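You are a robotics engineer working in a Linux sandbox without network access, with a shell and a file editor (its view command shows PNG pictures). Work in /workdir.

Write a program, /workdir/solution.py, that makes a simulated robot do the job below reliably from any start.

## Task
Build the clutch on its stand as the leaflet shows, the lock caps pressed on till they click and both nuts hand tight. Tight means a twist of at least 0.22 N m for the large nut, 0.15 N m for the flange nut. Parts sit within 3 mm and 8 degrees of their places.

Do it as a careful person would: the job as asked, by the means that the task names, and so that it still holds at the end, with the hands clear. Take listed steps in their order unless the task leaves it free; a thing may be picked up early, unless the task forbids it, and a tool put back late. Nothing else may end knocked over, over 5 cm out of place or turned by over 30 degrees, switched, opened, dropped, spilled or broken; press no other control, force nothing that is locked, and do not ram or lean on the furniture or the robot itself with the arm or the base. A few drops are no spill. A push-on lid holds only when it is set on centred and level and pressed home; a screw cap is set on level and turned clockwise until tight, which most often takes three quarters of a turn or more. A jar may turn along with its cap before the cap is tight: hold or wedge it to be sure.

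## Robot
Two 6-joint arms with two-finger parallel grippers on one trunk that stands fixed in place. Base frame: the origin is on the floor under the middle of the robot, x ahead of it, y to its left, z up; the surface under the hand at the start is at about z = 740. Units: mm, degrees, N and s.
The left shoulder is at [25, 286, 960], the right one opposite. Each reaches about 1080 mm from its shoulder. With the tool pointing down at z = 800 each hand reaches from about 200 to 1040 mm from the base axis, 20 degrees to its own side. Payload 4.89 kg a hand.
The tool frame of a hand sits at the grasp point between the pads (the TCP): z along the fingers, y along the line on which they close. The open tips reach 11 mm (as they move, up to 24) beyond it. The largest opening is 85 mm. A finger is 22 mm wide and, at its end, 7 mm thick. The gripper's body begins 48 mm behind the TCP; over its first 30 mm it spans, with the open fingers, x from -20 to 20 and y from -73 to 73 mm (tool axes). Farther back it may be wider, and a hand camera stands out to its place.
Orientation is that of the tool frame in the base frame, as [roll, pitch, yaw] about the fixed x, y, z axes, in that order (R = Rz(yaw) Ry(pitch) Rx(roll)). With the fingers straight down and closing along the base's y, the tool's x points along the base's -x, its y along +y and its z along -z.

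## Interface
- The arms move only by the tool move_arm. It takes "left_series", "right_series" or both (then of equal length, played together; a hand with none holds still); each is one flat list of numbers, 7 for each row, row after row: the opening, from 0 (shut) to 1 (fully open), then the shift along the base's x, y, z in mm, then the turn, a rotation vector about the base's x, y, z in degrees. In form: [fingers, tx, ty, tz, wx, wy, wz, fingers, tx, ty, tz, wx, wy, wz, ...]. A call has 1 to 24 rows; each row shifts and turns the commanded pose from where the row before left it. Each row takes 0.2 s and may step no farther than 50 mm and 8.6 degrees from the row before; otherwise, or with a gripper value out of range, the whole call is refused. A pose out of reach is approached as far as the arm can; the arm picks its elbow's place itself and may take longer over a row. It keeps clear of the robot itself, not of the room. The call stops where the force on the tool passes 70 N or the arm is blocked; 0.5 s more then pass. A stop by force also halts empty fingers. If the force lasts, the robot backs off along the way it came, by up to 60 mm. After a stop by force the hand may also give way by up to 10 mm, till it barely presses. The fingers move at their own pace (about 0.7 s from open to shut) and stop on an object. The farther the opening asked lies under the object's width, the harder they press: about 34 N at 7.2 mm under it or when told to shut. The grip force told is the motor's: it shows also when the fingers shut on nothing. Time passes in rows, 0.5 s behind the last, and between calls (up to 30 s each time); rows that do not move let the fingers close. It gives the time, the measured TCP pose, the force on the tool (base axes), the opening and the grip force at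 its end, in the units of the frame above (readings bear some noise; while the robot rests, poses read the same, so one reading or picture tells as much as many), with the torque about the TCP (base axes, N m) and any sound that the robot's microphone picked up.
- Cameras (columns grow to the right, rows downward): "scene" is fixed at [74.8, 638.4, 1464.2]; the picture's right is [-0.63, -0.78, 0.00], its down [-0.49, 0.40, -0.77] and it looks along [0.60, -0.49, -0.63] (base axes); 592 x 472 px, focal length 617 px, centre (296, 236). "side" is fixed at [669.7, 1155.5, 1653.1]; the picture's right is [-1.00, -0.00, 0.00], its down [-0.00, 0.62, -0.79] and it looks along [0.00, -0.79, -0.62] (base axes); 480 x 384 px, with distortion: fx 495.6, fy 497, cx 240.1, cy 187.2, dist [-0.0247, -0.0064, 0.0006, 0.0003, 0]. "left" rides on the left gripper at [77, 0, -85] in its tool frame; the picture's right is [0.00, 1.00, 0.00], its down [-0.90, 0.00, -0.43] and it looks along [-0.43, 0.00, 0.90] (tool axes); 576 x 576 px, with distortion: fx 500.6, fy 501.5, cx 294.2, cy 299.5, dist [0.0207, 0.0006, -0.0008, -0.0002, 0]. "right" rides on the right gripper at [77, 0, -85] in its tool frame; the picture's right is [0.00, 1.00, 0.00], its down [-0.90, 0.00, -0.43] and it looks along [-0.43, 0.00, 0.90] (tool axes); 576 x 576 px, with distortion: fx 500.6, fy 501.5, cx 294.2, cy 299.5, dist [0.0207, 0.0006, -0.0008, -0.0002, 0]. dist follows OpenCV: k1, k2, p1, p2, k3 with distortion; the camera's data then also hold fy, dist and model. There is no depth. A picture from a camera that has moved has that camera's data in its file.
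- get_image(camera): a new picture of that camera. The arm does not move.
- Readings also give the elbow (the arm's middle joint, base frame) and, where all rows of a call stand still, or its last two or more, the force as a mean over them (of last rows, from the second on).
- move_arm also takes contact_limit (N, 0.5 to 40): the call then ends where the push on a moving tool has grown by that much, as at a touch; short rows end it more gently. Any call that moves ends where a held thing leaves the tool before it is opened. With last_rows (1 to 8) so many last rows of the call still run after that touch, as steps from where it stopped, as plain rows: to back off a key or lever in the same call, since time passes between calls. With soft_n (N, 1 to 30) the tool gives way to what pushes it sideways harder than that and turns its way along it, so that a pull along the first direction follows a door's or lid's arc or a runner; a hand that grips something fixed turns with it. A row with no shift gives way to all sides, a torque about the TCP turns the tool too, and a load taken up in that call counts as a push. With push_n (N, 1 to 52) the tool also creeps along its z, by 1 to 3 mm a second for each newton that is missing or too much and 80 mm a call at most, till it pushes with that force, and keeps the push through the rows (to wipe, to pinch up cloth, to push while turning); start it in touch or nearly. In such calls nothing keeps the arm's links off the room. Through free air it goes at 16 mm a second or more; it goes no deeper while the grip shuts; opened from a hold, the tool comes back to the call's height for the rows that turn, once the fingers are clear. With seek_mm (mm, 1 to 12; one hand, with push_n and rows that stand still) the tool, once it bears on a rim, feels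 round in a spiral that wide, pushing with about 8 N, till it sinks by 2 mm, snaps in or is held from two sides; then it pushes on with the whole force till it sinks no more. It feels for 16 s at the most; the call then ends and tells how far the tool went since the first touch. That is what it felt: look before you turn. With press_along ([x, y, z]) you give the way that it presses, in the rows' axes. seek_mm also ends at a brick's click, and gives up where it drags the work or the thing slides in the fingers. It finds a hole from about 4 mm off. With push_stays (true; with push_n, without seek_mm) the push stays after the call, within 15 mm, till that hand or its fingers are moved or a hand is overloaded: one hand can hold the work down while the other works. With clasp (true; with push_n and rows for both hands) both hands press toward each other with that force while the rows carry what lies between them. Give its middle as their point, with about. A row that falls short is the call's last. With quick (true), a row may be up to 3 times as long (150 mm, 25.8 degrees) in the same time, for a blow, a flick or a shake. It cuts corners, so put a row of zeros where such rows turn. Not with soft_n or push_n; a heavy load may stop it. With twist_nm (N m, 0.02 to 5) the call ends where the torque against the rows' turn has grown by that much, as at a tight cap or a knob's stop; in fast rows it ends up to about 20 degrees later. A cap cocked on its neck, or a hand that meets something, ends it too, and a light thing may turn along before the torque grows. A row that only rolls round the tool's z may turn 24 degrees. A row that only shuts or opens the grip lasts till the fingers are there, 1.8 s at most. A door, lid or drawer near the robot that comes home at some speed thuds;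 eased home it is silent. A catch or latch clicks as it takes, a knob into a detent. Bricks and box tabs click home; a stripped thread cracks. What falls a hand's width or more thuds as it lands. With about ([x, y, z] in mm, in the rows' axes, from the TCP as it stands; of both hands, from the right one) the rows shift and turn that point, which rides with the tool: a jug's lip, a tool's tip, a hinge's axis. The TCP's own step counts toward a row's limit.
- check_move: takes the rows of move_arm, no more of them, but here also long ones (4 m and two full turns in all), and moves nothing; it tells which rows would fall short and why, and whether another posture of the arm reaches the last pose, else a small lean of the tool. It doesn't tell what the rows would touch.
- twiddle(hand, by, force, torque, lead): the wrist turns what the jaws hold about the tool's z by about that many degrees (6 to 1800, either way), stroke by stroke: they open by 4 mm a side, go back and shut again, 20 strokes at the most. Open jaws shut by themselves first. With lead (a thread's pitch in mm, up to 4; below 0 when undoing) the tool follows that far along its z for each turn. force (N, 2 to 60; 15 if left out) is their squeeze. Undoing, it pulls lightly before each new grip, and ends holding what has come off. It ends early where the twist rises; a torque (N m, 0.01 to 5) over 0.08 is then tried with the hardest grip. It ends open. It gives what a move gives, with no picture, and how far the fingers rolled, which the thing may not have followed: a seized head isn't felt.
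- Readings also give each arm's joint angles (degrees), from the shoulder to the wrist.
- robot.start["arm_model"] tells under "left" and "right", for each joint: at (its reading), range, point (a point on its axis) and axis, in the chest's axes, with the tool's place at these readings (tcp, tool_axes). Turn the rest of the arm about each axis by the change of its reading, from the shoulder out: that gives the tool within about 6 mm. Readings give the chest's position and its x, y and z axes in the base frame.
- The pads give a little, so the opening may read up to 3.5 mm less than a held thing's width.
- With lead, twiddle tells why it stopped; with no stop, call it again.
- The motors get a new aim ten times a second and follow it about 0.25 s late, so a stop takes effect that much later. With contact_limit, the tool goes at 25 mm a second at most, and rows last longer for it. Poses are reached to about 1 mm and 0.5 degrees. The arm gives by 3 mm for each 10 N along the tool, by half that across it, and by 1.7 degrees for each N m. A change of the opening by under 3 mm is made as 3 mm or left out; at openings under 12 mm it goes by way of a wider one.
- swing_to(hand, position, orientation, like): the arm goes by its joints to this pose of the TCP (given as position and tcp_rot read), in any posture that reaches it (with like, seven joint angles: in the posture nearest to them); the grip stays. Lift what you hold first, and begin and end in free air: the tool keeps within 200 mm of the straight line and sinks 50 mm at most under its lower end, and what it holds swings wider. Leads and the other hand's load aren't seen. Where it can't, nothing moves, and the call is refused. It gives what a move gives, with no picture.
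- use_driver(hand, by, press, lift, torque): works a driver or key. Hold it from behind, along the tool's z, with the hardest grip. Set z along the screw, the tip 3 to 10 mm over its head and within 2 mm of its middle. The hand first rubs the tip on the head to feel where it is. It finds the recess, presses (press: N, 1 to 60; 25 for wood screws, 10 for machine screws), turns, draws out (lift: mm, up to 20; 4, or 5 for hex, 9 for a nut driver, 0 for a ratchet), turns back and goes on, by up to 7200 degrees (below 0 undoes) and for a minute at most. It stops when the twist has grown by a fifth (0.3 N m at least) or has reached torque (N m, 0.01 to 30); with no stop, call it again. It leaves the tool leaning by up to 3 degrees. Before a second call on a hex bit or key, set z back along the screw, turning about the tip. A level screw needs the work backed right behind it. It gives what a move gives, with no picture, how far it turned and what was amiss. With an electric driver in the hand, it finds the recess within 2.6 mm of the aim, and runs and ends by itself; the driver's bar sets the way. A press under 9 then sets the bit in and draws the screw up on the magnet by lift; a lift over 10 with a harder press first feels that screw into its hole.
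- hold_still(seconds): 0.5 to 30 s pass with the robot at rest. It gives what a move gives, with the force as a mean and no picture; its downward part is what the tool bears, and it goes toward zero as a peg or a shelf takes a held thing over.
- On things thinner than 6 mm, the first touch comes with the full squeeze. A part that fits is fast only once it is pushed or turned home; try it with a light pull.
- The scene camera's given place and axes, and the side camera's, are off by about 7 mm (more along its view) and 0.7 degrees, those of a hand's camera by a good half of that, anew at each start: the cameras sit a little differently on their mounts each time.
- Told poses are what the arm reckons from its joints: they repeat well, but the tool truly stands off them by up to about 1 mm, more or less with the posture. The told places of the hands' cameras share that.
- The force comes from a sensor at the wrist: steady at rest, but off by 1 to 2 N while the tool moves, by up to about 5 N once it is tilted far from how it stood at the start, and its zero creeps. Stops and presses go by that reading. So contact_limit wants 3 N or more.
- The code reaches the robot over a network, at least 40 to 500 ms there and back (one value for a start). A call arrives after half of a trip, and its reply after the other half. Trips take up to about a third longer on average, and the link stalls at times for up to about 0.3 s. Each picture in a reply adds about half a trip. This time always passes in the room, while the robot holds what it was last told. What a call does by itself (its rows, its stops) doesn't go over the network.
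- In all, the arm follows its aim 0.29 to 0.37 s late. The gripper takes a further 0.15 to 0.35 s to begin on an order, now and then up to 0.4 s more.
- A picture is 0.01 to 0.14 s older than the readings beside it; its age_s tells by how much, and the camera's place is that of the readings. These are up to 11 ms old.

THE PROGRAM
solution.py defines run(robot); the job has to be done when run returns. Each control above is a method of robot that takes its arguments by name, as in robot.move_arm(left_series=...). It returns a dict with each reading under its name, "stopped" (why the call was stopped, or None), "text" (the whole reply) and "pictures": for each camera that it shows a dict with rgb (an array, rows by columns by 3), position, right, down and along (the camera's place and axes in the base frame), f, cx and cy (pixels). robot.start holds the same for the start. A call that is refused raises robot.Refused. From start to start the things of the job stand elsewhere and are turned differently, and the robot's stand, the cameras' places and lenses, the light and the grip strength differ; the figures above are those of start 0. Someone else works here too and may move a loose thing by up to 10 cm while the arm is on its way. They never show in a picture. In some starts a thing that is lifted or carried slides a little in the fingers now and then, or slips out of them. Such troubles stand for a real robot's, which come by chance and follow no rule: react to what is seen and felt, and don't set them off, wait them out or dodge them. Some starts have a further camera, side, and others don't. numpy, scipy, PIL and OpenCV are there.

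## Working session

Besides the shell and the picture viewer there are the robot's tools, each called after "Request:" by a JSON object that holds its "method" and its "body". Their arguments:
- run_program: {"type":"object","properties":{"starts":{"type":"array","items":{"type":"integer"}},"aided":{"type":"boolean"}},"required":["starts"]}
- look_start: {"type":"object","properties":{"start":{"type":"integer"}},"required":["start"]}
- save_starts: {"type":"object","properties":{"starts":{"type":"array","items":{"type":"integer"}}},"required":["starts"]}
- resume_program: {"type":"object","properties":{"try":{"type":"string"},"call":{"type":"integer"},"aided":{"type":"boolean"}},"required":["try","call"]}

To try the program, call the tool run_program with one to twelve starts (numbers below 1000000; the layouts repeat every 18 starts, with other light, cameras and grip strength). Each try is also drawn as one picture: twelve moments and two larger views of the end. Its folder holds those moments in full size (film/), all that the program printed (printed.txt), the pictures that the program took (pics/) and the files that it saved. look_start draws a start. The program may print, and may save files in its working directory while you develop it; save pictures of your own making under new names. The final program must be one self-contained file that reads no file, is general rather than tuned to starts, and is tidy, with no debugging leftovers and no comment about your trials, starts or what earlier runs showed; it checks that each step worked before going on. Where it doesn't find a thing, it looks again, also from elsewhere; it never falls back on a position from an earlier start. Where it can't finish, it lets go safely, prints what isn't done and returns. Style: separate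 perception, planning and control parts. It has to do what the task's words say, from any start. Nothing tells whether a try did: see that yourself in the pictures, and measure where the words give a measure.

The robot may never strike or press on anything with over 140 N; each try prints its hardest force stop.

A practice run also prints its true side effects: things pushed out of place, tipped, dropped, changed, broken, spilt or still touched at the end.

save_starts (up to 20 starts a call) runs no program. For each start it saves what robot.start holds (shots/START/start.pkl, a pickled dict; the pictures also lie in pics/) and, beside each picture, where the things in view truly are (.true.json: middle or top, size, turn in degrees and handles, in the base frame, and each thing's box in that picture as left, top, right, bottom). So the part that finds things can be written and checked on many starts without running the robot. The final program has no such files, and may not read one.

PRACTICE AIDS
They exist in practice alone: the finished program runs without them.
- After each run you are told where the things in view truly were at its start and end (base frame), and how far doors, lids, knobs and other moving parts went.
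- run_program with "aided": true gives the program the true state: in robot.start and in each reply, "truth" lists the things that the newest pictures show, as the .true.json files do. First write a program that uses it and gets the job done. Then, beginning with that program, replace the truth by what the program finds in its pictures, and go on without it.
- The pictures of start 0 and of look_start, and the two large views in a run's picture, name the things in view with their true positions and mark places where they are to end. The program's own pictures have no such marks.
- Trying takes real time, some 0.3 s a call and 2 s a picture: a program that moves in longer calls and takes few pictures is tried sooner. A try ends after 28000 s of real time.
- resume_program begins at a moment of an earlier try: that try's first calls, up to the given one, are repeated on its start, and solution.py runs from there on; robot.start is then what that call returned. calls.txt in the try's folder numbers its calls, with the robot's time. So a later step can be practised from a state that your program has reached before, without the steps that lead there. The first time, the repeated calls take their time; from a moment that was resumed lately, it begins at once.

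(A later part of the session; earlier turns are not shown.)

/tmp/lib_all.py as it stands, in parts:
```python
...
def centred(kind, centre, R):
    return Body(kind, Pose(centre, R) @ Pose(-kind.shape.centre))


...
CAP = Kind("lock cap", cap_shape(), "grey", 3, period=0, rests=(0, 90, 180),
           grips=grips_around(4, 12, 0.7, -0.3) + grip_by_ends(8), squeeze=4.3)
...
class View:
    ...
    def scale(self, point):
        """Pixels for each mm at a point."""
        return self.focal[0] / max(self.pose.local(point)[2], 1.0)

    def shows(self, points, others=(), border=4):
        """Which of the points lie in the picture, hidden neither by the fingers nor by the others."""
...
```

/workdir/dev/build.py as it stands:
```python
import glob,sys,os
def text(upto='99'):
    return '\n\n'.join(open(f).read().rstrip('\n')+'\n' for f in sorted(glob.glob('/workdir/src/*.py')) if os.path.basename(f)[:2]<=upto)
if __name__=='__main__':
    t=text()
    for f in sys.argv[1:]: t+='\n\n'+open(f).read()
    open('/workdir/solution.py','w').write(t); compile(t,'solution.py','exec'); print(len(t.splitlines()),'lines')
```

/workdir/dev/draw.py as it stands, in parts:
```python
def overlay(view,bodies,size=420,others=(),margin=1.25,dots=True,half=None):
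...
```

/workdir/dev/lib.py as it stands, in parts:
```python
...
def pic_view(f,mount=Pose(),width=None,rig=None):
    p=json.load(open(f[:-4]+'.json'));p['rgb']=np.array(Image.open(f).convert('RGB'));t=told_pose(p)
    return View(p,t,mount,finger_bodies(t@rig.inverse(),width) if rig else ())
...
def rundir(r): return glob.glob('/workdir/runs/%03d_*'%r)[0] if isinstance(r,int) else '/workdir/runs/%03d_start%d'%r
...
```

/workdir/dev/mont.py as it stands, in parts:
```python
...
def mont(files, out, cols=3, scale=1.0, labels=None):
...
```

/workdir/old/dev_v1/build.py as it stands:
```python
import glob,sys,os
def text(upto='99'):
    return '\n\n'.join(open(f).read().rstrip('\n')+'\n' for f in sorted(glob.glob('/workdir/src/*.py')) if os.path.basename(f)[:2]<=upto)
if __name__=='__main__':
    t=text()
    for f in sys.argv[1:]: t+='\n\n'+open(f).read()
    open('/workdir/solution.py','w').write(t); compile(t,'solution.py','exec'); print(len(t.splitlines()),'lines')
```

Request:
{"method": "run_program", "body": {"starts": [60,62,63,65,66,67,69,70,71,72,73,74]}}

```text
start 60: the program ran to its end; ended at 1678 s after 688 calls; force stops 0; side effects: none; picture: runs/033_start60/film.png
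truly, at the start (base frame, mm): clutch stand middle [691.0, 38.0, 787.0], turned -177.0 degrees; drive plate middle [732.0, 248.0, 777.0], turned -90.0 degrees; clutch drum middle [764.0, 408.0, 771.0], turned 98.0 degrees; retaining ring middle [547.0, 463.0, 754.0], turned 112.0 degrees; brass spacer middle [600.0, 149.0, 747.0], turned -129.0 degrees; thick washer middle [550.0, 280.0, 761.0], turned -90.0 degrees; clutch shoe middle [774.0, -179.0, 762.0], turned 83.0 degrees; rubber damper middle [825.0, -383.0, 746.0], turned -19.0 degrees; clutch spring middle [558.0, -364.0, 753.0], turned 74.0 degrees; clutch shoe middle [697.0, -270.0, 762.0], turned 70.0 degrees; rubber damper middle [518.0, -315.0, 755.0], turned 75.0 degrees; clutch spring middle [503.0, -250.0, 753.0], turned -91.0 degrees; clutch shoe middle [736.0, -358.0, 762.0], turned -90.0 degrees; rubber damper middle [722.0, -396.0, 755.0], turned 92.0 degrees; clutch spring middle [639.0, -403.0, 753.0], turned -115.0 degrees; large nut middle [551.0, 285.0, 754.0], turned -145.0 degrees
truly, at the end (base frame, mm): clutch stand middle [691.0, 38.0, 787.0], turned -177.0 degrees; drive plate middle [691.0, 38.0, 788.0], turned -108.0 degrees; clutch drum middle [691.0, 38.0, 798.0], turned 73.0 degrees; retaining ring middle [691.0, 37.0, 799.0], turned 12.0 degrees; brass spacer middle [691.0, 38.0, 795.0], turned -129.0 degrees; thick washer middle [691.0, 38.0, 822.0], turned 180.0 degrees; clutch shoe middle [705.0, 70.0, 790.0], turned 64.0 degrees; clutch shoe middle [712.0, 9.0, 790.0], turned -55.0 degrees; clutch spring middle [676.0, 59.0, 799.0], turned -144.0 degrees; clutch shoe middle [656.0, 34.0, 790.0], turned -175.0 degrees; clutch spring middle [680.0, 15.0, 799.0],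 turned -27.0 degrees; large nut middle [691.0, 38.0, 782.0], turned -27.0 degrees; flange nut middle [691.0, 38.0, 830.0], turned 52.0 degrees; lock cap middle [687.0, -6.0, 801.0], turned 95.0 degrees; drum parts board middle [650.0, 320.0, 754.0], turned -90.0 degrees; shoe parts board middle [650.0, -280.0, 751.0], turned -90.0 degrees
done: drive plate
  laying the washer down anew
  tight at 0.34 N m
done: large nut
done: damper
done: damper
done: damper
done: shoe
done: shoe
done: shoe
done: spring
  the spring is not where it was
done: spring
done: spring
  the retaining ring has slipped from the fingers
done: retaining ring
done: lock cap
done: lock cap
done: lock cap
done: spacer
done: drum
  the fingers did not close on the washer
  the washer does not sit right
done: washer
  tight at 0.26 N m
done: flange nut
the clutch is built

start 62: the program ran to its end; ended at 1548 s after 706 calls; force stops 0; side effects: none; picture: runs/033_start62/film.png
truly, at the start (base frame, mm): clutch stand middle [606.0, -114.0, 787.0], turned 57.0 degrees; drive plate middle [629.0, 161.0, 777.0], turned -84.0 degrees; clutch drum middle [614.0, 304.0, 771.0], turned -84.0 degrees; retaining ring middle [448.0, 329.0, 754.0], turned 160.0 degrees; brass spacer middle [516.0, 28.0, 747.0], turned -85.0 degrees; thick washer middle [445.0, 174.0, 761.0], turned -84.0 degrees; clutch shoe middle [636.0, -288.0, 762.0], turned -90.0 degrees; rubber damper middle [447.0, -232.0, 746.0], turned 30.0 degrees; clutch spring middle [571.0, -264.0, 753.0], turned 85.0 degrees; clutch shoe middle [616.0, -377.0, 762.0], turned -102.0 degrees; rubber damper middle [424.0, -406.0, 755.0], turned 57.0 degrees; clutch spring middle [418.0, -351.0, 753.0], turned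 141.0 degrees; clutch shoe middle [636.0, -458.0, 762.0], turned -90.0 degrees; rubber damper middle [643.0, -530.0, 746.0], turned -20.0 degrees; clutch spring middle [475.0, -497.0, 753.0], turned 29.0 degrees; large nut middle [706.0, 195.0, 752.0], turned -21.0 degrees
truly, at the end (base frame, mm): clutch stand middle [606.0, -114.0, 787.0], turned 57.0 degrees; drive plate middle [606.0, -114.0, 788.0], turned -66.0 degrees; clutch drum middle [606.0, -114.0, 798.0], turned -127.0 degrees; retaining ring middle [606.0, -114.0, 799.0], turned 174.0 degrees; brass spacer middle [606.0, -114.0, 795.0], turned -96.0 degrees; thick washer middle [606.0, -114.0, 822.0], turned -110.0 degrees; clutch shoe middle [641.0, -122.0, 790.0], turned -14.0 degrees; rubber damper middle [571.0, -89.0, 783.0], turned -91.0 degrees; clutch spring middle [581.0, -108.0, 799.0], turned 77.0 degrees; clutch shoe middle [582.0, -141.0, 790.0], turned -133.0 degrees; clutch spring middle [624.0, -97.0, 799.0], turned 137.0 degrees; clutch shoe middle [595.0, -81.0, 790.0], turned 106.0 degrees; clutch spring middle [613.0, -139.0, 799.0], turned 17.0 degrees; large nut middle [606.0, -114.0, 782.0], turned 80.0 degrees; flange nut middle [606.0, -114.0, 830.0], turned -30.0 degrees; lock cap middle [632.0, -149.0, 801.0], turned 121.0 degrees
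done: drive plate
  tight at 0.38 N m
done: large nut
done: damper
done: damper
done: damper
done: shoe
done: shoe
done: shoe
done: spring
  the spring has shifted in the fingers
  the spring is not where it was
done: spring
done: spring
done: retaining ring
done: lock cap
done: lock cap
  laying the lock cap down anew
  laying the lock cap down anew
  laying the lock cap down anew
done: lock cap
done: spacer
done: drum
done: washer
  tight at 0.30 N m
done: flange nut
the clutch is built

start 63: the program ran to its end; ended at 1361 s after 631 calls; force stops 0; side effects: none; picture: runs/033_start63/film.png
truly, at the start (base frame, mm): clutch stand middle [669.0, 12.0, 787.0], turned 168.0 degrees; drive plate middle [714.0, 226.0, 777.0], turned -98.0 degrees; clutch drum middle [768.0, 361.0, 771.0], turned -101.0 degrees; retaining ring middle [625.0, 384.0, 754.0], turned 98.0 degrees; brass spacer middle [617.0, 185.0, 756.0], turned -57.0 degrees; thick washer middle [538.0, 281.0, 761.0], turned -98.0 degrees; clutch shoe middle [748.0, -155.0, 762.0], turned 66.0 degrees; rubber damper middle [541.0, -172.0, 755.0], turned 86.0 degrees; clutch spring middle [640.0, -131.0, 749.0], turned 121.0 degrees; clutch shoe middle [733.0, -315.0, 762.0], turned -44.0 degrees; rubber damper middle [731.0, -212.0, 755.0], turned -52.0 degrees; clutch spring middle [594.0, -250.0, 753.0], turned 79.0 degrees; clutch shoe middle [747.0, -395.0, 762.0], turned -95.0 degrees; rubber damper middle [661.0, -392.0, 755.0], turned -1.0 degrees; clutch spring middle [536.0, -405.0, 753.0], turned -131.0 degrees; large nut middle [612.0, 272.0, 754.0], turned -98.0 degrees
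truly, at the end (base frame, mm): clutch stand middle [669.0, 12.0, 787.0], turned 168.0 degrees; drive plate middle [669.0, 12.0, 788.0], turned -119.0 degrees; clutch drum middle [669.0, 12.0, 798.0], turned -116.0 degrees; retaining ring middle [669.0, 13.0, 799.0], turned 1.0 degrees; brass spacer middle [669.0, 12.0, 795.0], turned -85.0 degrees; thick washer middle [669.0, 12.0, 822.0], turned -141.0 degrees; clutch shoe middle [634.0, 15.0, 790.0], turned 175.0 degrees; rubber damper middle [669.0, 55.0, 783.0], turned 131.0 degrees; clutch spring middle [654.0, -9.0, 799.0], turned 143.0 degrees; clutch shoe middle [685.0, -20.0, 790.0], turned -66.0 degrees; clutch spring middle [694.0, 9.0, 799.0], turned 85.0 degrees; clutch shoe middle [690.0, 42.0, 790.0], turned 54.0 degrees; clutch spring middle [659.0, 36.0, 799.0], turned 24.0 degrees; large nut middle [669.0, 12.0, 782.0], turned 33.0 degrees; flange nut middle [669.0, 12.0, 830.0], turned -141.0 degrees; lock cap middle [712.0, 23.0, 801.0], turned 82.0 degrees
done: drive plate
  tight at 0.38 N m
done: large nut
done: damper
done: damper
done: damper
done: shoe
done: shoe
done: shoe
done: spring
done: spring
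done: spring
done: retaining ring
done: lock cap
done: lock cap
  laying the lock cap down anew
done: lock cap
done: spacer
done: drum
done: washer
  tight at 0.25 N m
done: flange nut
the clutch is built

start 65: the program ran to its end; ended at 1430 s after 656 calls; force stops 0; side effects: none; picture: runs/033_start65/film.png
truly, at the start (base frame, mm): clutch stand middle [707.0, 64.0, 787.0], turned -154.0 degrees; drive plate middle [682.0, 248.0, 777.0], turned -90.0 degrees; clutch drum middle [760.0, 431.0, 768.0], turned 96.0 degrees; retaining ring middle [480.0, 432.0, 754.0], turned -20.0 degrees; brass spacer middle [552.0, 135.0, 747.0], turned 142.0 degrees; thick washer middle [500.0, 280.0, 761.0], turned -90.0 degrees; clutch shoe middle [611.0, -134.0, 761.0], turned 26.0 degrees; rubber damper middle [435.0, -226.0, 746.0], turned 115.0 degrees; clutch spring middle [454.0, -164.0, 753.0], turned -75.0 degrees; clutch shoe middle [467.0, -284.0, 762.0], turned 4.0 degrees; rubber damper middle [679.0, -233.0, 755.0], turned -73.0 degrees; clutch spring middle [537.0, -311.0, 756.0], turned 78.0 degrees; clutch shoe middle [666.0, -385.0, 762.0], turned 104.0 degrees; rubber damper middle [595.0, -360.0, 755.0], turned -90.0 degrees; clutch spring middle [767.0, -365.0, 744.0], turned -92.0 degrees; large nut middle [575.0, 280.0, 754.0], turned -90.0 degrees
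truly, at the end (base frame, mm): clutch stand middle [707.0, 64.0, 787.0], turned -154.0 degrees; drive plate middle [707.0, 64.0, 788.0], turned -113.0 degrees; clutch drum middle [707.0, 64.0, 798.0], turned 67.0 degrees; retaining ring middle [707.0, 64.0, 799.0], turned -113.0 degrees; brass spacer middle [707.0, 64.0, 795.0], turned 125.0 degrees; thick washer middle [707.0, 64.0, 822.0], turned -119.0 degrees; clutch shoe middle [725.0, 95.0, 790.0], turned 59.0 degrees; clutch spring middle [733.0, 64.0, 799.0], turned -91.0 degrees; clutch shoe middle [672.0, 63.0, 790.0], turned 180.0 degrees; clutch spring middle [694.0, 87.0, 799.0], turned -150.0 degrees; clutch shoe middle [725.0, 33.0, 790.0], turned -62.0 degrees; clutch spring middle [694.0, 41.0, 799.0], turned -31.0 degrees; large nut middle [707.0, 64.0, 782.0], turned 16.0 degrees; flange nut middle [707.0, 64.0, 830.0], turned -149.0 degrees; lock cap middle [699.0, 21.0, 801.0], turned -75.0 degrees; drum parts board middle [600.0, 320.0, 754.0], turned -90.0 degrees
done: drive plate
  tight at 0.45 N m
done: large nut
done: damper
done: damper
  laying the damper down anew
done: damper
done: shoe
done: shoe
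done: shoe
  laying the lock cap down anew
done: spring
done: spring
done: spring
done: retaining ring
done: lock cap
done: lock cap
done: lock cap
done: spacer
done: drum
done: washer
  tight at 0.24 N m
done: flange nut
the clutch is built

start 66: the program ran to its end; ended at 1288 s after 630 calls; force stops 0; side effects: none; picture: runs/033_start66/film.png
truly, at the start (base frame, mm): clutch stand middle [652.0, -61.0, 787.0], turned 60.0 degrees; drive plate middle [648.0, 150.0, 777.0], turned -89.0 degrees; clutch drum middle [695.0, 321.0, 770.0], turned 93.0 degrees; retaining ring middle [457.0, 350.0, 754.0], turned 71.0 degrees; brass spacer middle [567.0, 93.0, 756.0], turned -28.0 degrees; thick washer middle [466.0, 179.0, 761.0], turned -89.0 degrees; clutch shoe middle [677.0, -262.0, 762.0], turned -47.0 degrees; rubber damper middle [578.0, -242.0, 755.0], turned -124.0 degrees; clutch spring middle [528.0, -260.0, 753.0], turned -18.0 degrees; clutch shoe middle [444.0, -324.0, 762.0], turned -89.0 degrees; clutch spring middle [720.0, -429.0, 744.0], turned -121.0 degrees; clutch shoe middle [617.0, -549.0, 758.0], turned 39.0 degrees; rubber damper middle [550.0, -512.0, 755.0], turned 55.0 degrees; clutch spring middle [476.0, -252.0, 753.0], turned 58.0 degrees; large nut middle [541.0, 180.0, 754.0], turned -89.0 degrees; flange nut middle [420.0, 99.0, 755.0], turned -39.0 degrees
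truly, at the end (base frame, mm): clutch stand middle [652.0, -61.0, 787.0], turned 60.0 degrees; drive plate middle [652.0, -61.0, 788.0], turned -121.0 degrees; clutch drum middle [651.0, -61.0, 798.0], turned 0.0 degrees; retaining ring middle [652.0, -61.0, 799.0], turned -1.0 degrees; brass spacer middle [652.0, -61.0, 795.0], turned -51.0 degrees; thick washer middle [651.0, -61.0, 822.0], turned -113.0 degrees; clutch shoe middle [666.0, -94.0, 790.0], turned -69.0 degrees; rubber damper middle [688.0, -83.0, 783.0], turned -122.0 degrees; clutch spring middle [642.0, -38.0, 799.0], turned 21.0 degrees; clutch shoe middle [616.0, -57.0, 790.0], turned 171.0 degrees; clutch spring middle [677.0, -65.0, 799.0], turned 81.0 degrees; clutch shoe middle [673.0, -33.0, 790.0], turned 51.0 degrees; clutch spring middle [636.0, -81.0, 799.0], turned 141.0 degrees; large nut middle [652.0, -61.0, 782.0], turned 33.0 degrees; flange nut middle [652.0, -61.0, 830.0], turned 156.0 degrees; lock cap middle [638.0, -102.0, 801.0], turned -33.0 degrees
done: drive plate
  tight at 0.35 N m
done: large nut
done: damper
done: damper
done: damper
done: shoe
done: shoe
  the shoe has slipped from the fingers
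done: shoe
done: spring
done: spring
done: spring
done: retaining ring
done: lock cap
done: lock cap
done: lock cap
done: spacer
done: drum
done: washer
  tight at 0.28 N m
done: flange nut
the clutch is built

start 67: the program ran to its end; ended at 1664 s after 726 calls; force stops 0; side effects: none; picture: runs/033_start67/film.png
truly, at the start (base frame, mm): clutch stand middle [732.0, -18.0, 787.0], turned -168.0 degrees; drive plate middle [819.0, 252.0, 777.0], turned -89.0 degrees; clutch drum middle [817.0, 396.0, 771.0], turned -89.0 degrees; retaining ring middle [623.0, 404.0, 754.0], turned -18.0 degrees; brass spacer middle [702.0, 129.0, 747.0], turned -80.0 degrees; thick washer middle [637.0, 281.0, 761.0], turned -89.0 degrees; clutch shoe middle [752.0, -176.0, 762.0], turned -159.0 degrees; rubber damper middle [566.0, -172.0, 755.0], turned 49.0 degrees; clutch spring middle [641.0, -158.0, 753.0], turned 25.0 degrees; clutch shoe middle [861.0, -311.0, 762.0], turned -3.0 degrees; rubber damper middle [817.0, -249.0, 755.0], turned 169.0 degrees; clutch spring middle [609.0, -330.0, 753.0], turned 64.0 degrees; clutch shoe middle [827.0, -469.0, 753.0], turned 156.0 degrees; rubber damper middle [810.0, -356.0, 755.0], turned 25.0 degrees; clutch spring middle [529.0, -320.0, 744.0], turned 70.0 degrees; large nut middle [712.0, 282.0, 754.0], turned -89.0 degrees
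truly, at the end (base frame, mm): clutch stand middle [732.0, -18.0, 787.0], turned -168.0 degrees; drive plate middle [732.0, -17.0, 788.0], turned -104.0 degrees; clutch drum middle [817.0, 396.0, 771.0], turned -89.0 degrees; retaining ring middle [732.0, -17.0, 799.0], turned -104.0 degrees; brass spacer middle [702.0, 129.0, 747.0], turned -80.0 degrees; thick washer middle [637.0, 281.0, 761.0], turned -89.0 degrees; clutch shoe middle [697.0, -24.0, 790.0], turned -171.0 degrees; clutch spring middle [724.0, -41.0, 799.0], turned 161.0 degrees; clutch shoe middle [756.0, -44.0, 790.0], turned -51.0 degrees; clutch spring middle [757.0, -14.0, 799.0], turned 100.0 degrees; clutch shoe middle [744.0, 16.0, 790.0], turned 69.0 degrees; clutch spring middle [716.0, 2.0, 799.0], turned -142.0 degrees; large nut middle [732.0, -18.0, 782.0], turned 33.0 degrees; flange nut middle [597.0, 206.0, 755.0], turned 13.0 degrees; lock cap middle [694.0, 5.0, 801.0], turned 150.0 degrees; lock cap middle [732.0, -61.0, 802.0], turned 67.0 degrees
done: drive plate
  tight at 0.40 N m
done: large nut
  the damper is not where it was
done: damper
  laying the damper down anew
done: damper
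done: damper
done: shoe
done: shoe
done: shoe
done: spring
done: spring
done: spring
done: retaining ring
done: lock cap
  the arm did not get where it was sent
  the arm did not get where it was sent
  the arm did not get where it was sent
done: lock cap
  there is no way to take the lock cap
  the fingers did not close on the lock cap
  the fingers did not close on the lock cap
  the fingers did not close on the lock cap
  the fingers did not close on the lock cap
  the fingers did not close on the lock cap
  the fingers did not close on the lock cap
cannot go on: Unfinished('the lock cap would not go on')
not done: lock cap, spacer, drum, washer, flange nut

start 69: the program ran to its end; ended at 1304 s after 630 calls; force stops 0; side effects: none; picture: runs/033_start69/film.png
truly, at the start (base frame, mm): clutch stand middle [580.0, 8.0, 787.0], turned -21.0 degrees; drive plate middle [711.0, 198.0, 777.0], turned -88.0 degrees; clutch drum middle [705.0, 342.0, 771.0], turned -88.0 degrees; retaining ring middle [576.0, 403.0, 754.0], turned 1.0 degrees; brass spacer middle [620.0, 138.0, 756.0], turned 58.0 degrees; thick washer middle [528.0, 223.0, 761.0], turned -88.0 degrees; clutch shoe middle [668.0, -194.0, 762.0], turned -7.0 degrees; clutch spring middle [570.0, -196.0, 753.0], turned 139.0 degrees; clutch shoe middle [569.0, -330.0, 762.0], turned 22.0 degrees; rubber damper middle [709.0, -267.0, 755.0], turned 50.0 degrees; clutch spring middle [769.0, -287.0, 747.0], turned 169.0 degrees; clutch shoe middle [727.0, -404.0, 762.0], turned -136.0 degrees; rubber damper middle [603.0, -441.0, 755.0], turned 129.0 degrees; clutch spring middle [436.0, -371.0, 744.0], turned 106.0 degrees; large nut middle [587.0, 257.0, 754.0],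 turned 18.0 degrees; flange nut middle [509.0, 166.0, 755.0], turned 45.0 degrees
truly, at the end (base frame, mm): clutch stand middle [580.0, 8.0, 787.0], turned -21.0 degrees; drive plate middle [581.0, 9.0, 788.0], turned -123.0 degrees; clutch drum middle [580.0, 8.0, 798.0], turned -121.0 degrees; retaining ring middle [581.0, 9.0, 799.0], turned -123.0 degrees; brass spacer middle [580.0, 8.0, 795.0], turned 43.0 degrees; thick washer middle [580.0, 9.0, 822.0], turned -116.0 degrees; clutch shoe middle [545.0, 14.0, 790.0], turned 169.0 degrees; clutch spring middle [573.0, 33.0, 799.0], turned -159.0 degrees; clutch shoe middle [594.0, -24.0, 790.0], turned -70.0 degrees; clutch spring middle [563.0, -11.0, 799.0], turned -40.0 degrees; clutch shoe middle [603.0, 37.0, 790.0], turned 50.0 degrees; clutch spring middle [605.0, 5.0, 799.0], turned -101.0 degrees; large nut middle [580.0, 8.0, 782.0], turned -147.0 degrees; flange nut middle [580.0, 8.0, 830.0], turned -142.0 degrees; lock cap middle [566.0, -32.0, 801.0], turned 111.0 degrees; shoe parts board middle [600.0, -330.0, 751.0], turned -90.0 degrees
done: drive plate
  tight at 0.37 N m
done: large nut
done: damper
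done: damper
done: damper
done: shoe
done: shoe
done: shoe
done: spring
  laying the spring down anew
done: spring
done: spring
done: retaining ring
done: lock cap
done: lock cap
done: lock cap
done: spacer
done: drum
done: washer
  tight at 0.25 N m
done: flange nut
the clutch is built

start 70: the program ran to its end; ended at 1754 s after 742 calls; force stops 0; side effects: none; picture: runs/033_start70/film.png
truly, at the start (base frame, mm): clutch stand middle [477.0, -26.0, 787.0], turned 17.0 degrees; drive plate middle [595.0, 254.0, 777.0], turned -97.0 degrees; clutch drum middle [641.0, 402.0, 771.0], turned -162.0 degrees; retaining ring middle [439.0, 448.0, 754.0], turned -84.0 degrees; brass spacer middle [552.0, 105.0, 747.0], turned 7.0 degrees; thick washer middle [418.0, 307.0, 761.0], turned -97.0 degrees; clutch shoe middle [531.0, -181.0, 762.0], turned -108.0 degrees; rubber damper middle [354.0, -133.0, 746.0], turned -116.0 degrees; clutch spring middle [626.0, -153.0, 753.0], turned -128.0 degrees; clutch shoe middle [352.0, -232.0, 762.0], turned 143.0 degrees; rubber damper middle [661.0, -278.0, 746.0], turned -144.0 degrees; clutch spring middle [588.0, -307.0, 753.0], turned 174.0 degrees; clutch shoe middle [587.0, -389.0, 762.0], turned -157.0 degrees; rubber damper middle [522.0, -410.0, 755.0], turned -115.0 degrees; clutch spring middle [362.0, -364.0, 753.0], turned 115.0 degrees; large nut middle [455.0, 342.0, 754.0], turned 49.0 degrees
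truly, at the end (base frame, mm): clutch stand middle [477.0, -26.0, 787.0], turned 17.0 degrees; drive plate middle [477.0, -26.0, 788.0], turned -109.0 degrees; clutch drum middle [477.0, -26.0, 798.0], turned 130.0 degrees; retaining ring middle [477.0, -26.0, 799.0], turned 11.0 degrees; brass spacer middle [477.0, -26.0, 795.0], turned -8.0 degrees; thick washer middle [477.0, -26.0, 822.0], turned -149.0 degrees; clutch shoe middle [498.0, -55.0, 790.0], turned -57.0 degrees; rubber damper middle [518.0, -40.0, 783.0], turned -156.0 degrees; clutch spring middle [466.0, -48.0, 799.0], turned -27.0 degrees; clutch shoe middle [442.0, -29.0, 790.0], turned -177.0 degrees; clutch spring middle [463.0, -4.0, 799.0], turned 34.0 degrees; clutch shoe middle [492.0, 6.0, 790.0], turned 64.0 degrees; clutch spring middle [503.0, -24.0, 799.0], turned 94.0 degrees; large nut middle [477.0, -26.0, 782.0], turned 137.0 degrees; flange nut middle [477.0, -26.0, 830.0], turned -146.0 degrees; lock cap middle [442.0, 0.0, 801.0], turned 78.0 degrees
done: drive plate
  tight at 0.35 N m
done: large nut
done: damper
done: damper
done: damper
done: shoe
done: shoe
done: shoe
done: spring
  the fingers did not close on the spring
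  the fingers did not close on the spring
  the spring has slipped from the fingers
done: spring
  the fingers did not close on the spring
done: spring
  the arm did not get where it was sent
  the retaining ring does not sit right
  laying the retaining ring down anew
done: retaining ring
done: lock cap
done: lock cap
  laying the lock cap down anew
done: lock cap
done: spacer
done: drum
done: washer
  tight at 0.28 N m
done: flange nut
the clutch is built

start 71: the program ran to its end; ended at 1717 s after 698 calls; force stops 0; side effects: none; picture: runs/033_start71/film.png
truly, at the start (base frame, mm): clutch stand middle [689.0, -13.0, 787.0], turned -5.0 degrees; drive plate middle [682.0, 248.0, 777.0], turned -90.0 degrees; clutch drum middle [691.0, 416.0, 771.0], turned -166.0 degrees; retaining ring middle [468.0, 405.0, 754.0], turned -24.0 degrees; brass spacer middle [575.0, 215.0, 756.0], turned -90.0 degrees; thick washer middle [500.0, 280.0, 761.0], turned -90.0 degrees; clutch shoe middle [760.0, -191.0, 762.0], turned 92.0 degrees; rubber damper middle [686.0, -172.0, 755.0], turned -80.0 degrees; clutch spring middle [633.0, -171.0, 753.0], turned -11.0 degrees; clutch shoe middle [686.0, -273.0, 762.0], turned -90.0 degrees; rubber damper middle [768.0, -322.0, 746.0], turned -109.0 degrees; clutch spring middle [456.0, -326.0, 753.0], turned 57.0 degrees; clutch shoe middle [668.0, -430.0, 761.0], turned -150.0 degrees; rubber damper middle [590.0, -381.0, 755.0], turned -72.0 degrees; clutch spring middle [467.0, -434.0, 747.0], turned -127.0 degrees; large nut middle [575.0, 280.0, 754.0], turned -90.0 degrees
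truly, at the end (base frame, mm): clutch stand middle [689.0, -13.0, 787.0], turned -5.0 degrees; drive plate middle [689.0, -13.0, 788.0], turned -124.0 degrees; clutch drum middle [689.0, -13.0, 798.0], turned 167.0 degrees; retaining ring middle [689.0, -13.0, 799.0], turned -124.0 degrees; brass spacer middle [689.0, -14.0, 795.0], turned -127.0 degrees; thick washer middle [689.0, -13.0, 822.0], turned -115.0 degrees; clutch shoe middle [701.0, -47.0, 790.0], turned -72.0 degrees; rubber damper middle [692.0, 30.0, 783.0], turned -47.0 degrees; clutch spring middle [681.0, 12.0, 799.0], turned 19.0 degrees; clutch shoe middle [654.0, -7.0, 790.0], turned 168.0 degrees; clutch spring middle [713.0, -18.0, 799.0], turned 79.0 degrees; clutch shoe middle [712.0, 14.0, 790.0], turned 49.0 degrees; clutch spring middle [671.0, -33.0, 799.0], turned 138.0 degrees; large nut middle [689.0, -13.0, 782.0], turned 32.0 degrees; flange nut middle [689.0, -13.0, 830.0], turned -86.0 degrees; lock cap middle [732.0, -7.0, 801.0], turned 117.0 degrees
done: drive plate
  tight at 0.36 N m
done: large nut
done: damper
done: damper
done: damper
done: shoe
  laying the shoe down anew
done: shoe
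done: shoe
done: spring
done: spring
done: spring
done: retaining ring
done: lock cap
  laying the lock cap down anew
  the lock cap is not where it was
done: lock cap
  laying the lock cap down anew
done: lock cap
done: spacer
done: drum
done: washer
  laying the flange nut down anew
  tight at 0.24 N m
done: flange nut
the clutch is built

start 72: the program ran to its end; ended at 1527 s after 644 calls; force stops 0; side effects: none; picture: runs/033_start72/film.png
truly, at the start (base frame, mm): clutch stand middle [687.0, -1.0, 787.0], turned -152.0 degrees; drive plate middle [782.0, 248.0, 777.0], turned -90.0 degrees; clutch drum middle [807.0, 406.0, 771.0], turned -166.0 degrees; retaining ring middle [641.0, 469.0, 753.0], turned 105.0 degrees; brass spacer middle [653.0, 130.0, 747.0], turned 169.0 degrees; thick washer middle [600.0, 280.0, 761.0], turned -90.0 degrees; clutch shoe middle [865.0, -162.0, 760.0], turned 56.0 degrees; rubber damper middle [581.0, -130.0, 746.0], turned 93.0 degrees; clutch spring middle [580.0, -351.0, 753.0], turned 173.0 degrees; clutch shoe middle [610.0, -263.0, 762.0], turned -126.0 degrees; rubber damper middle [717.0, -233.0, 755.0], turned -18.0 degrees; clutch spring middle [869.0, -277.0, 747.0], turned 29.0 degrees; clutch shoe middle [801.0, -409.0, 762.0], turned 53.0 degrees; rubber damper middle [711.0, -435.0, 746.0], turned 107.0 degrees; clutch spring middle [655.0, -131.0, 744.0], turned -164.0 degrees; large nut middle [686.0, 354.0, 754.0], turned -57.0 degrees
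truly, at the end (base frame, mm): clutch stand middle [688.0, -2.0, 787.0], turned -152.0 degrees; drive plate middle [688.0, -2.0, 788.0], turned -122.0 degrees; clutch drum middle [688.0, -2.0, 798.0], turned -179.0 degrees; retaining ring middle [688.0, -2.0, 799.0], turned -1.0 degrees; brass spacer middle [687.0, -2.0, 795.0], turned 155.0 degrees; thick washer middle [687.0, -1.0, 822.0], turned -110.0 degrees; clutch shoe middle [709.0, 26.0, 790.0], turned 51.0 degrees; clutch spring middle [713.0, -5.0, 799.0], turned -100.0 degrees; clutch shoe middle [702.0, -34.0, 790.0], turned -69.0 degrees; clutch spring middle [678.0, 22.0, 799.0], turned 21.0 degrees; clutch shoe middle [652.0, 3.0, 790.0], turned 170.0 degrees; clutch spring middle [671.0, -22.0, 799.0], turned 142.0 degrees; large nut middle [688.0, -2.0, 782.0], turned 34.0 degrees; flange nut middle [688.0, -2.0, 830.0], turned -81.0 degrees; lock cap middle [659.0, 31.0, 801.0], turned -42.0 degrees; lock cap middle [674.0, -43.0, 801.0], turned 32.0 degrees
done: drive plate
  tight at 0.34 N m
done: large nut
done: damper
done: damper
done: damper
  the shoe has slipped from the fingers
done: shoe
done: shoe
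done: shoe
  laying the spring down anew
done: spring
done: spring
done: spring
done: retaining ring
done: lock cap
done: lock cap
done: lock cap
done: spacer
done: drum
done: washer
  tight at 0.26 N m
done: flange nut
the clutch is built

start 73: the program ran to its end; ended at 1260 s after 613 calls; force stops 0; side effects: none; picture: runs/033_start73/film.png
truly, at the start (base frame, mm): clutch stand middle [578.0, -24.0, 787.0], turned -17.0 degrees; drive plate middle [629.0, 244.0, 777.0], turned -91.0 degrees; clutch drum middle [714.0, 390.0, 770.0], turned -173.0 degrees; retaining ring middle [417.0, 456.0, 752.0], turned 40.0 degrees; brass spacer middle [576.0, 136.0, 747.0], turned 40.0 degrees; thick washer middle [448.0, 278.0, 761.0], turned -91.0 degrees; clutch shoe middle [636.0, -188.0, 762.0], turned -90.0 degrees; rubber damper middle [387.0, -373.0, 746.0], turned -74.0 degrees; clutch spring middle [405.0, -429.0, 744.0], turned 10.0 degrees; clutch shoe middle [606.0, -271.0, 762.0], turned -166.0 degrees; rubber damper middle [498.0, -329.0, 755.0], turned -172.0 degrees; clutch spring middle [465.0, -253.0, 755.0], turned -4.0 degrees; clutch shoe middle [636.0, -358.0, 762.0], turned -90.0 degrees; rubber damper middle [608.0, -407.0, 755.0], turned 169.0 degrees; clutch spring middle [378.0, -289.0, 744.0], turned 71.0 degrees; large nut middle [555.0, 235.0, 754.0], turned 90.0 degrees
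truly, at the end (base frame, mm): clutch stand middle [578.0, -24.0, 787.0], turned -17.0 degrees; drive plate middle [578.0, -24.0, 788.0], turned -130.0 degrees; clutch drum middle [578.0, -24.0, 798.0], turned 172.0 degrees; retaining ring middle [578.0, -24.0, 799.0], turned -130.0 degrees; brass spacer middle [578.0, -24.0, 795.0], turned 8.0 degrees; thick washer middle [578.0, -24.0, 822.0], turned -117.0 degrees; clutch shoe middle [544.0, -15.0, 790.0], turned 162.0 degrees; clutch spring middle [603.0, -32.0, 799.0], turned 72.0 degrees; clutch shoe middle [587.0, -59.0, 790.0], turned -77.0 degrees; clutch spring middle [574.0, 0.0, 799.0], turned 13.0 degrees; clutch shoe middle [604.0, 1.0, 790.0], turned 42.0 degrees; clutch spring middle [560.0, -42.0, 799.0], turned 133.0 degrees; large nut middle [578.0, -24.0, 782.0], turned -147.0 degrees; flange nut middle [578.0, -24.0, 830.0], turned 148.0 degrees; lock cap middle [555.0, 12.0, 801.0], turned 36.0 degrees; lock cap middle [559.0, -63.0, 801.0], turned 113.0 degrees
done: drive plate
  tight at 0.38 N m
done: large nut
done: damper
done: damper
done: damper
done: shoe
done: shoe
done: shoe
done: spring
done: spring
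done: spring
done: retaining ring
done: lock cap
done: lock cap
done: lock cap
done: spacer
done: drum
done: washer
  tight at 0.27 N m
done: flange nut
the clutch is built

start 74: the program ran to its end; ended at 1812 s after 668 calls; force stops 0; side effects: none; picture: runs/033_start74/film.png
truly, at the start (base frame, mm): clutch stand middle [549.0, -54.0, 787.0], turned -73.0 degrees; drive plate middle [632.0, 198.0, 777.0], turned -90.0 degrees; clutch drum middle [662.0, 361.0, 771.0], turned -114.0 degrees; retaining ring middle [480.0, 377.0, 754.0], turned 57.0 degrees; brass spacer middle [619.0, 68.0, 747.0], turned 68.0 degrees; thick washer middle [450.0, 230.0, 761.0], turned -90.0 degrees; clutch shoe middle [636.0, -238.0, 762.0], turned -90.0 degrees; rubber damper middle [690.0, -181.0, 746.0], turned -67.0 degrees; clutch spring middle [494.0, -469.0, 753.0], turned 33.0 degrees; clutch shoe middle [670.0, -296.0, 762.0], turned 83.0 degrees; rubber damper middle [538.0, -269.0, 755.0], turned -124.0 degrees; clutch spring middle [572.0, -338.0, 753.0], turned -107.0 degrees; clutch shoe middle [625.0, -507.0, 753.0], turned -104.0 degrees; rubber damper middle [616.0, -428.0, 755.0], turned -25.0 degrees; clutch spring middle [421.0, -193.0, 753.0], turned -142.0 degrees; large nut middle [532.0, 193.0, 754.0], turned -35.0 degrees
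truly, at the end (base frame, mm): clutch stand middle [548.0, -54.0, 787.0], turned -73.0 degrees; drive plate middle [548.0, -55.0, 788.0], turned -129.0 degrees; clutch drum middle [662.0, 361.0, 771.0], turned -114.0 degrees; retaining ring middle [548.0, -54.0, 799.0], turned -9.0 degrees; brass spacer middle [619.0, 68.0, 747.0], turned 68.0 degrees; thick washer middle [450.0, 230.0, 761.0], turned -90.0 degrees; clutch shoe middle [514.0, -46.0, 790.0], turned 164.0 degrees; clutch spring middle [573.0, -62.0, 799.0], turned 74.0 degrees; clutch shoe middle [558.0, -89.0, 790.0], turned -76.0 degrees; clutch spring middle [530.0, -72.0, 799.0], turned -46.0 degrees; clutch shoe middle [573.0, -30.0, 790.0], turned 44.0 degrees; clutch spring middle [542.0, -32.0, 799.0], turned -167.0 degrees; large nut middle [548.0, -54.0, 782.0], turned 151.0 degrees; flange nut middle [401.0, 181.0, 755.0], turned -12.0 degrees; lock cap middle [543.0, -20.0, 800.0], turned -24.0 degrees; lock cap middle [524.0, -19.0, 801.0], turned -143.0 degrees
done: drive plate
  tight at 0.44 N m
done: large nut
done: damper
done: damper
done: damper
done: shoe
  laying the shoe down anew
  the shoe has slipped from the fingers
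  laying the shoe down anew
done: shoe
done: shoe
done: spring
done: spring
  the fingers did not close on the spring
  laying the spring down anew
done: spring
done: retaining ring
  the lock cap does not sit right
  there is no way to take the lock cap
  the lock cap has shifted in the fingers
done: lock cap
  there is no way to take the lock cap
  there is no way to take the lock cap
  there is no way to take the lock cap
  there is no way to take the lock cap
  there is no way to take the lock cap
  there is no way to take the lock cap
  there is no way to take the lock cap
cannot go on: Unfinished('the lock cap would not go on')
not done: lock cap, lock cap, spacer, drum, washer, flange nut
```

```bash
cd /workdir; ls runs/033_start67 runs/033_start67/pics | head -20; ls runs/033_start67/pics | wc -l; sed -n '440,530p' runs/033_start67/calls.txt | cut -c1-170
```

```text
runs/033_start67:
calls.txt
film
film.png
pics
printed.txt
solution.py

runs/033_start67/pics:
000_left.json
000_left.png
000_right.json
000_right.png
000_scene.json
000_scene.png
000_side.json
000_side.png
004_right.json
004_right.png
006_right.json
468
440 926.4 s move_arm
441 926.5 s get_image
442 927.8 s move_arm
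443 930.1 s move_arm
444 931.7 s move_arm
445 931.7 s get_image
446 933.6 s move_arm
447 937.7 s move_arm
448 939.0 s move_arm
449 939.1 s get_image
450 940.7 s move_arm
451 941.6 s move_arm
452 943.3 s move_arm
453 960.7 s move_arm
454 962.4 s move_arm
455 964.0 s move_arm
456 966.5 s move_arm
457 966.5 s get_image
458 970.9 s move_arm
459 971.0 s get_image
460 974.8 s move_arm
461 974.9 s get_image
462 979.3 s move_arm
463 979.4 s get_image
464 988.3 s move_arm
465 988.4 s get_image
466 989.5 s move_arm
467 991.8 s move_arm
468 993.4 s move_arm
469 993.4 s get_image
470 995.3 s move_arm
471 998.8 s move_arm
472 1000.1 s move_arm
473 1000.2 s get_image
474 1001.8 s move_arm
475 1002.8 s move_arm
476 1004.1 s move_arm
477 1005.7 s move_arm
478 1007.2 s move_arm
479 1009.7 s move_arm
480 1009.8 s get_image
481 1014.2 s move_arm
482 1014.3 s get_image
483 1019.2 s move_arm
484 1020.6 s move_arm
485 1023.0 s move_arm
486 1025.3 s move_arm
487 1027.7 s move_arm
488 1029.2 s move_arm
489 1031.2 s move_arm
490 1034.8 s move_arm
491 1034.9 s get_image
492 1038.7 s move_arm
493 1038.8 s get_image
494 1043.2 s move_arm
495 1044.5 s move_arm
496 1046.9 s move_arm
497 1049.2 s move_arm
498 1051.6 s move_arm
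499 1053.1 s move_arm
500 1055.1 s move_arm
501 1058.5 s move_arm
502 1058.6 s get_image
503 1062.4 s move_arm
504 1062.5 s get_image
505 1067.2 s move_arm
506 1068.5 s move_arm
507 1071.0 s move_arm
508 1073.3 s move_arm
509 1075.7 s move_arm
510 1077.2 s move_arm
511 1079.0 s move_arm
512 1081.7 s move_arm
513 1081.8 s get_image
514 1085.6 s move_arm
515 1085.7 s get_image
516 1090.3 s move_arm
517 1091.7 s move_arm
518 1094.0 s move_arm
519 1095.6 s move_arm
520 1098.2 s move_arm
521 1098.3 s get_image
522 1102.1 s move_arm
523 1102.2 s get_image
524 1107.2 s move_arm
525 1107.3 s get_image
526 1111.7 s move_arm
527 1111.8 s get_image
528 1118.0 s move_arm
529 1118.1 s get_image
530 1122.5 s move_arm
```

```bash
cd /workdir; cat >> dev/lib.py <<'E'
def P(R,n):
    f=glob.glob(rundir(R)+'/pics/%03d_*.png'%n)
    return pic_view(f[0]) if f else None
def pics(R,a,b): return [(n,v) for n in range(a,b) for v in [P(R,n)] if v]
def crop(v,c,half,size=280,g=0.7):
    return np.uint8(255*(overlay(v,[centred(CAP,np.array(c,float),np.eye(3))],size,dots=False,half=half*v.scale(np.array(c,float)))/255.)**g)
E
cat > /tmp/a.py <<'E'
from lib import *
R=(33,67)
L=pics(R,445,560)
ims=[crop(v,(732,-18,800),62,240) if v.shows(np.array([(732,-18,800.)]))[0] else cv2.resize(v.rgb[:,:,::-1],(240,240),interpolation=cv2.INTER_AREA) for n,v in L]
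mont(ims[:30],'/workdir/view/a.png',6,labels=[str(n) for n,v in L])
E
dev/py /tmp/a.py
```

```text
(no output)
```

View /workdir/view/a.png

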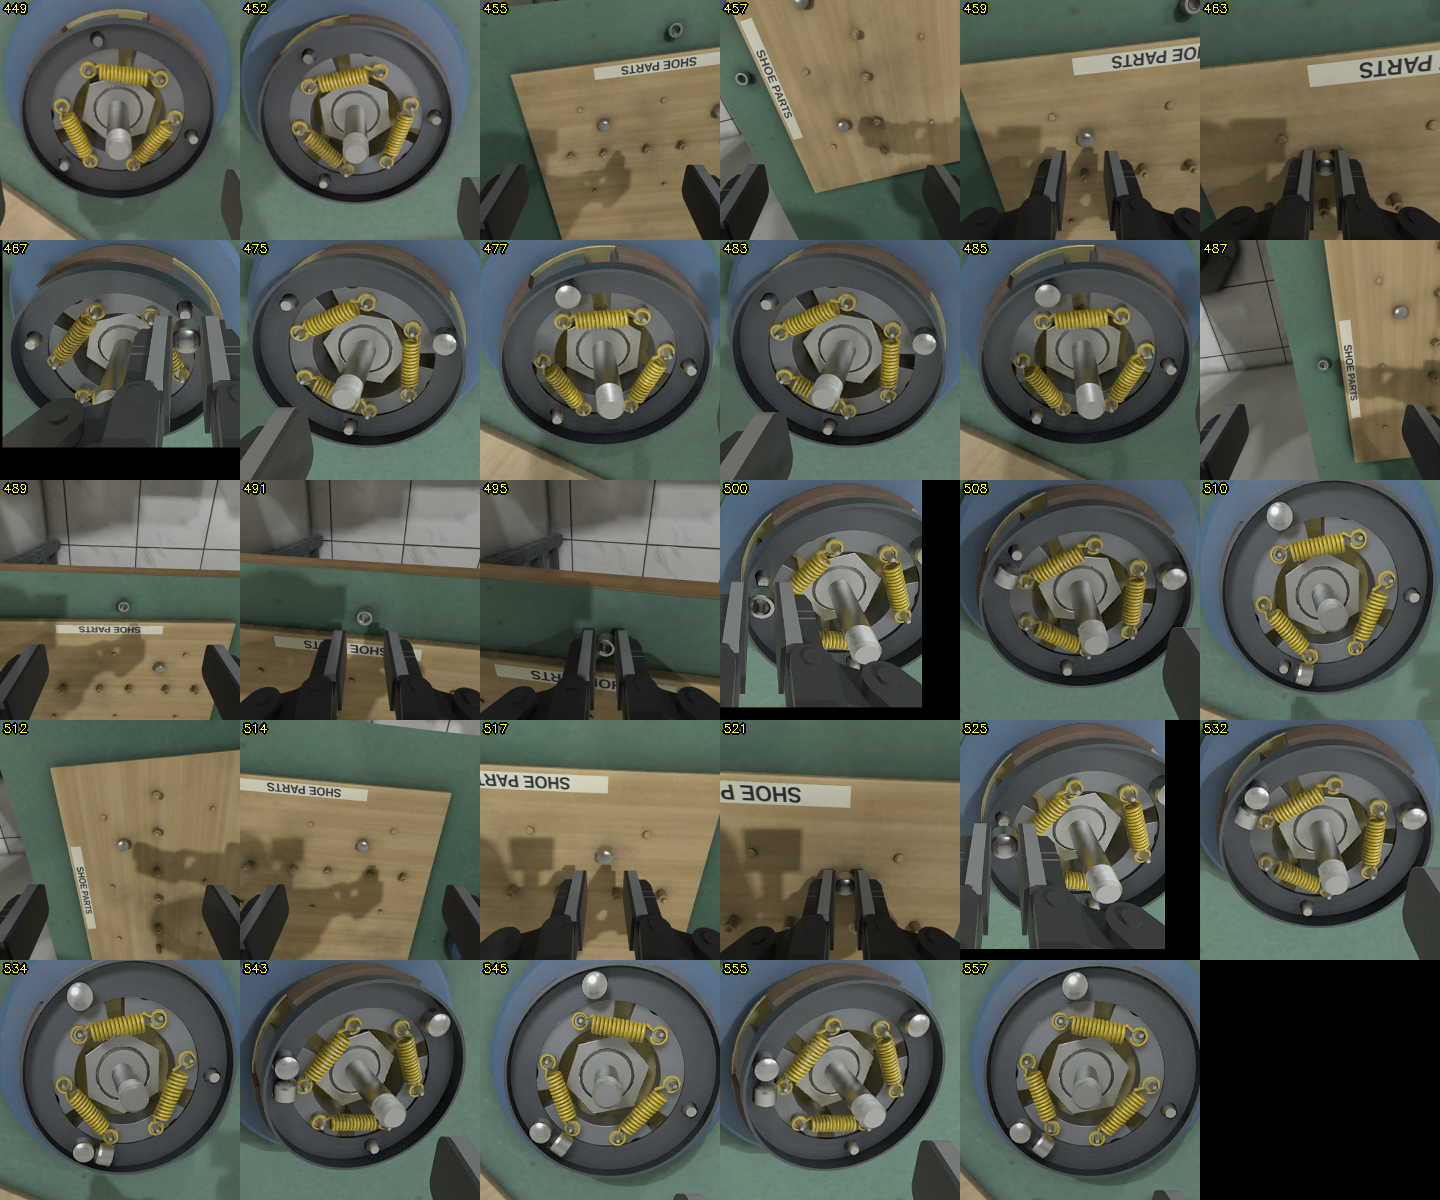

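```bash
cd /workdir; cat > /tmp/a.py <<'E'
from lib import *
R=(33,74)
L=pics(R,505,640);c=(548,-54,800.)
ims=[crop(v,c,62,240) if v.shows(np.array([c]))[0] else cv2.resize(v.rgb[140:440,140:440,::-1],(240,240),interpolation=cv2.INTER_AREA) for n,v in L]
mont(ims[:36],'/workdir/view/a.png',6,labels=[str(n) for n,v in L])
E
dev/py /tmp/a.py
```

```text
(no output)
```

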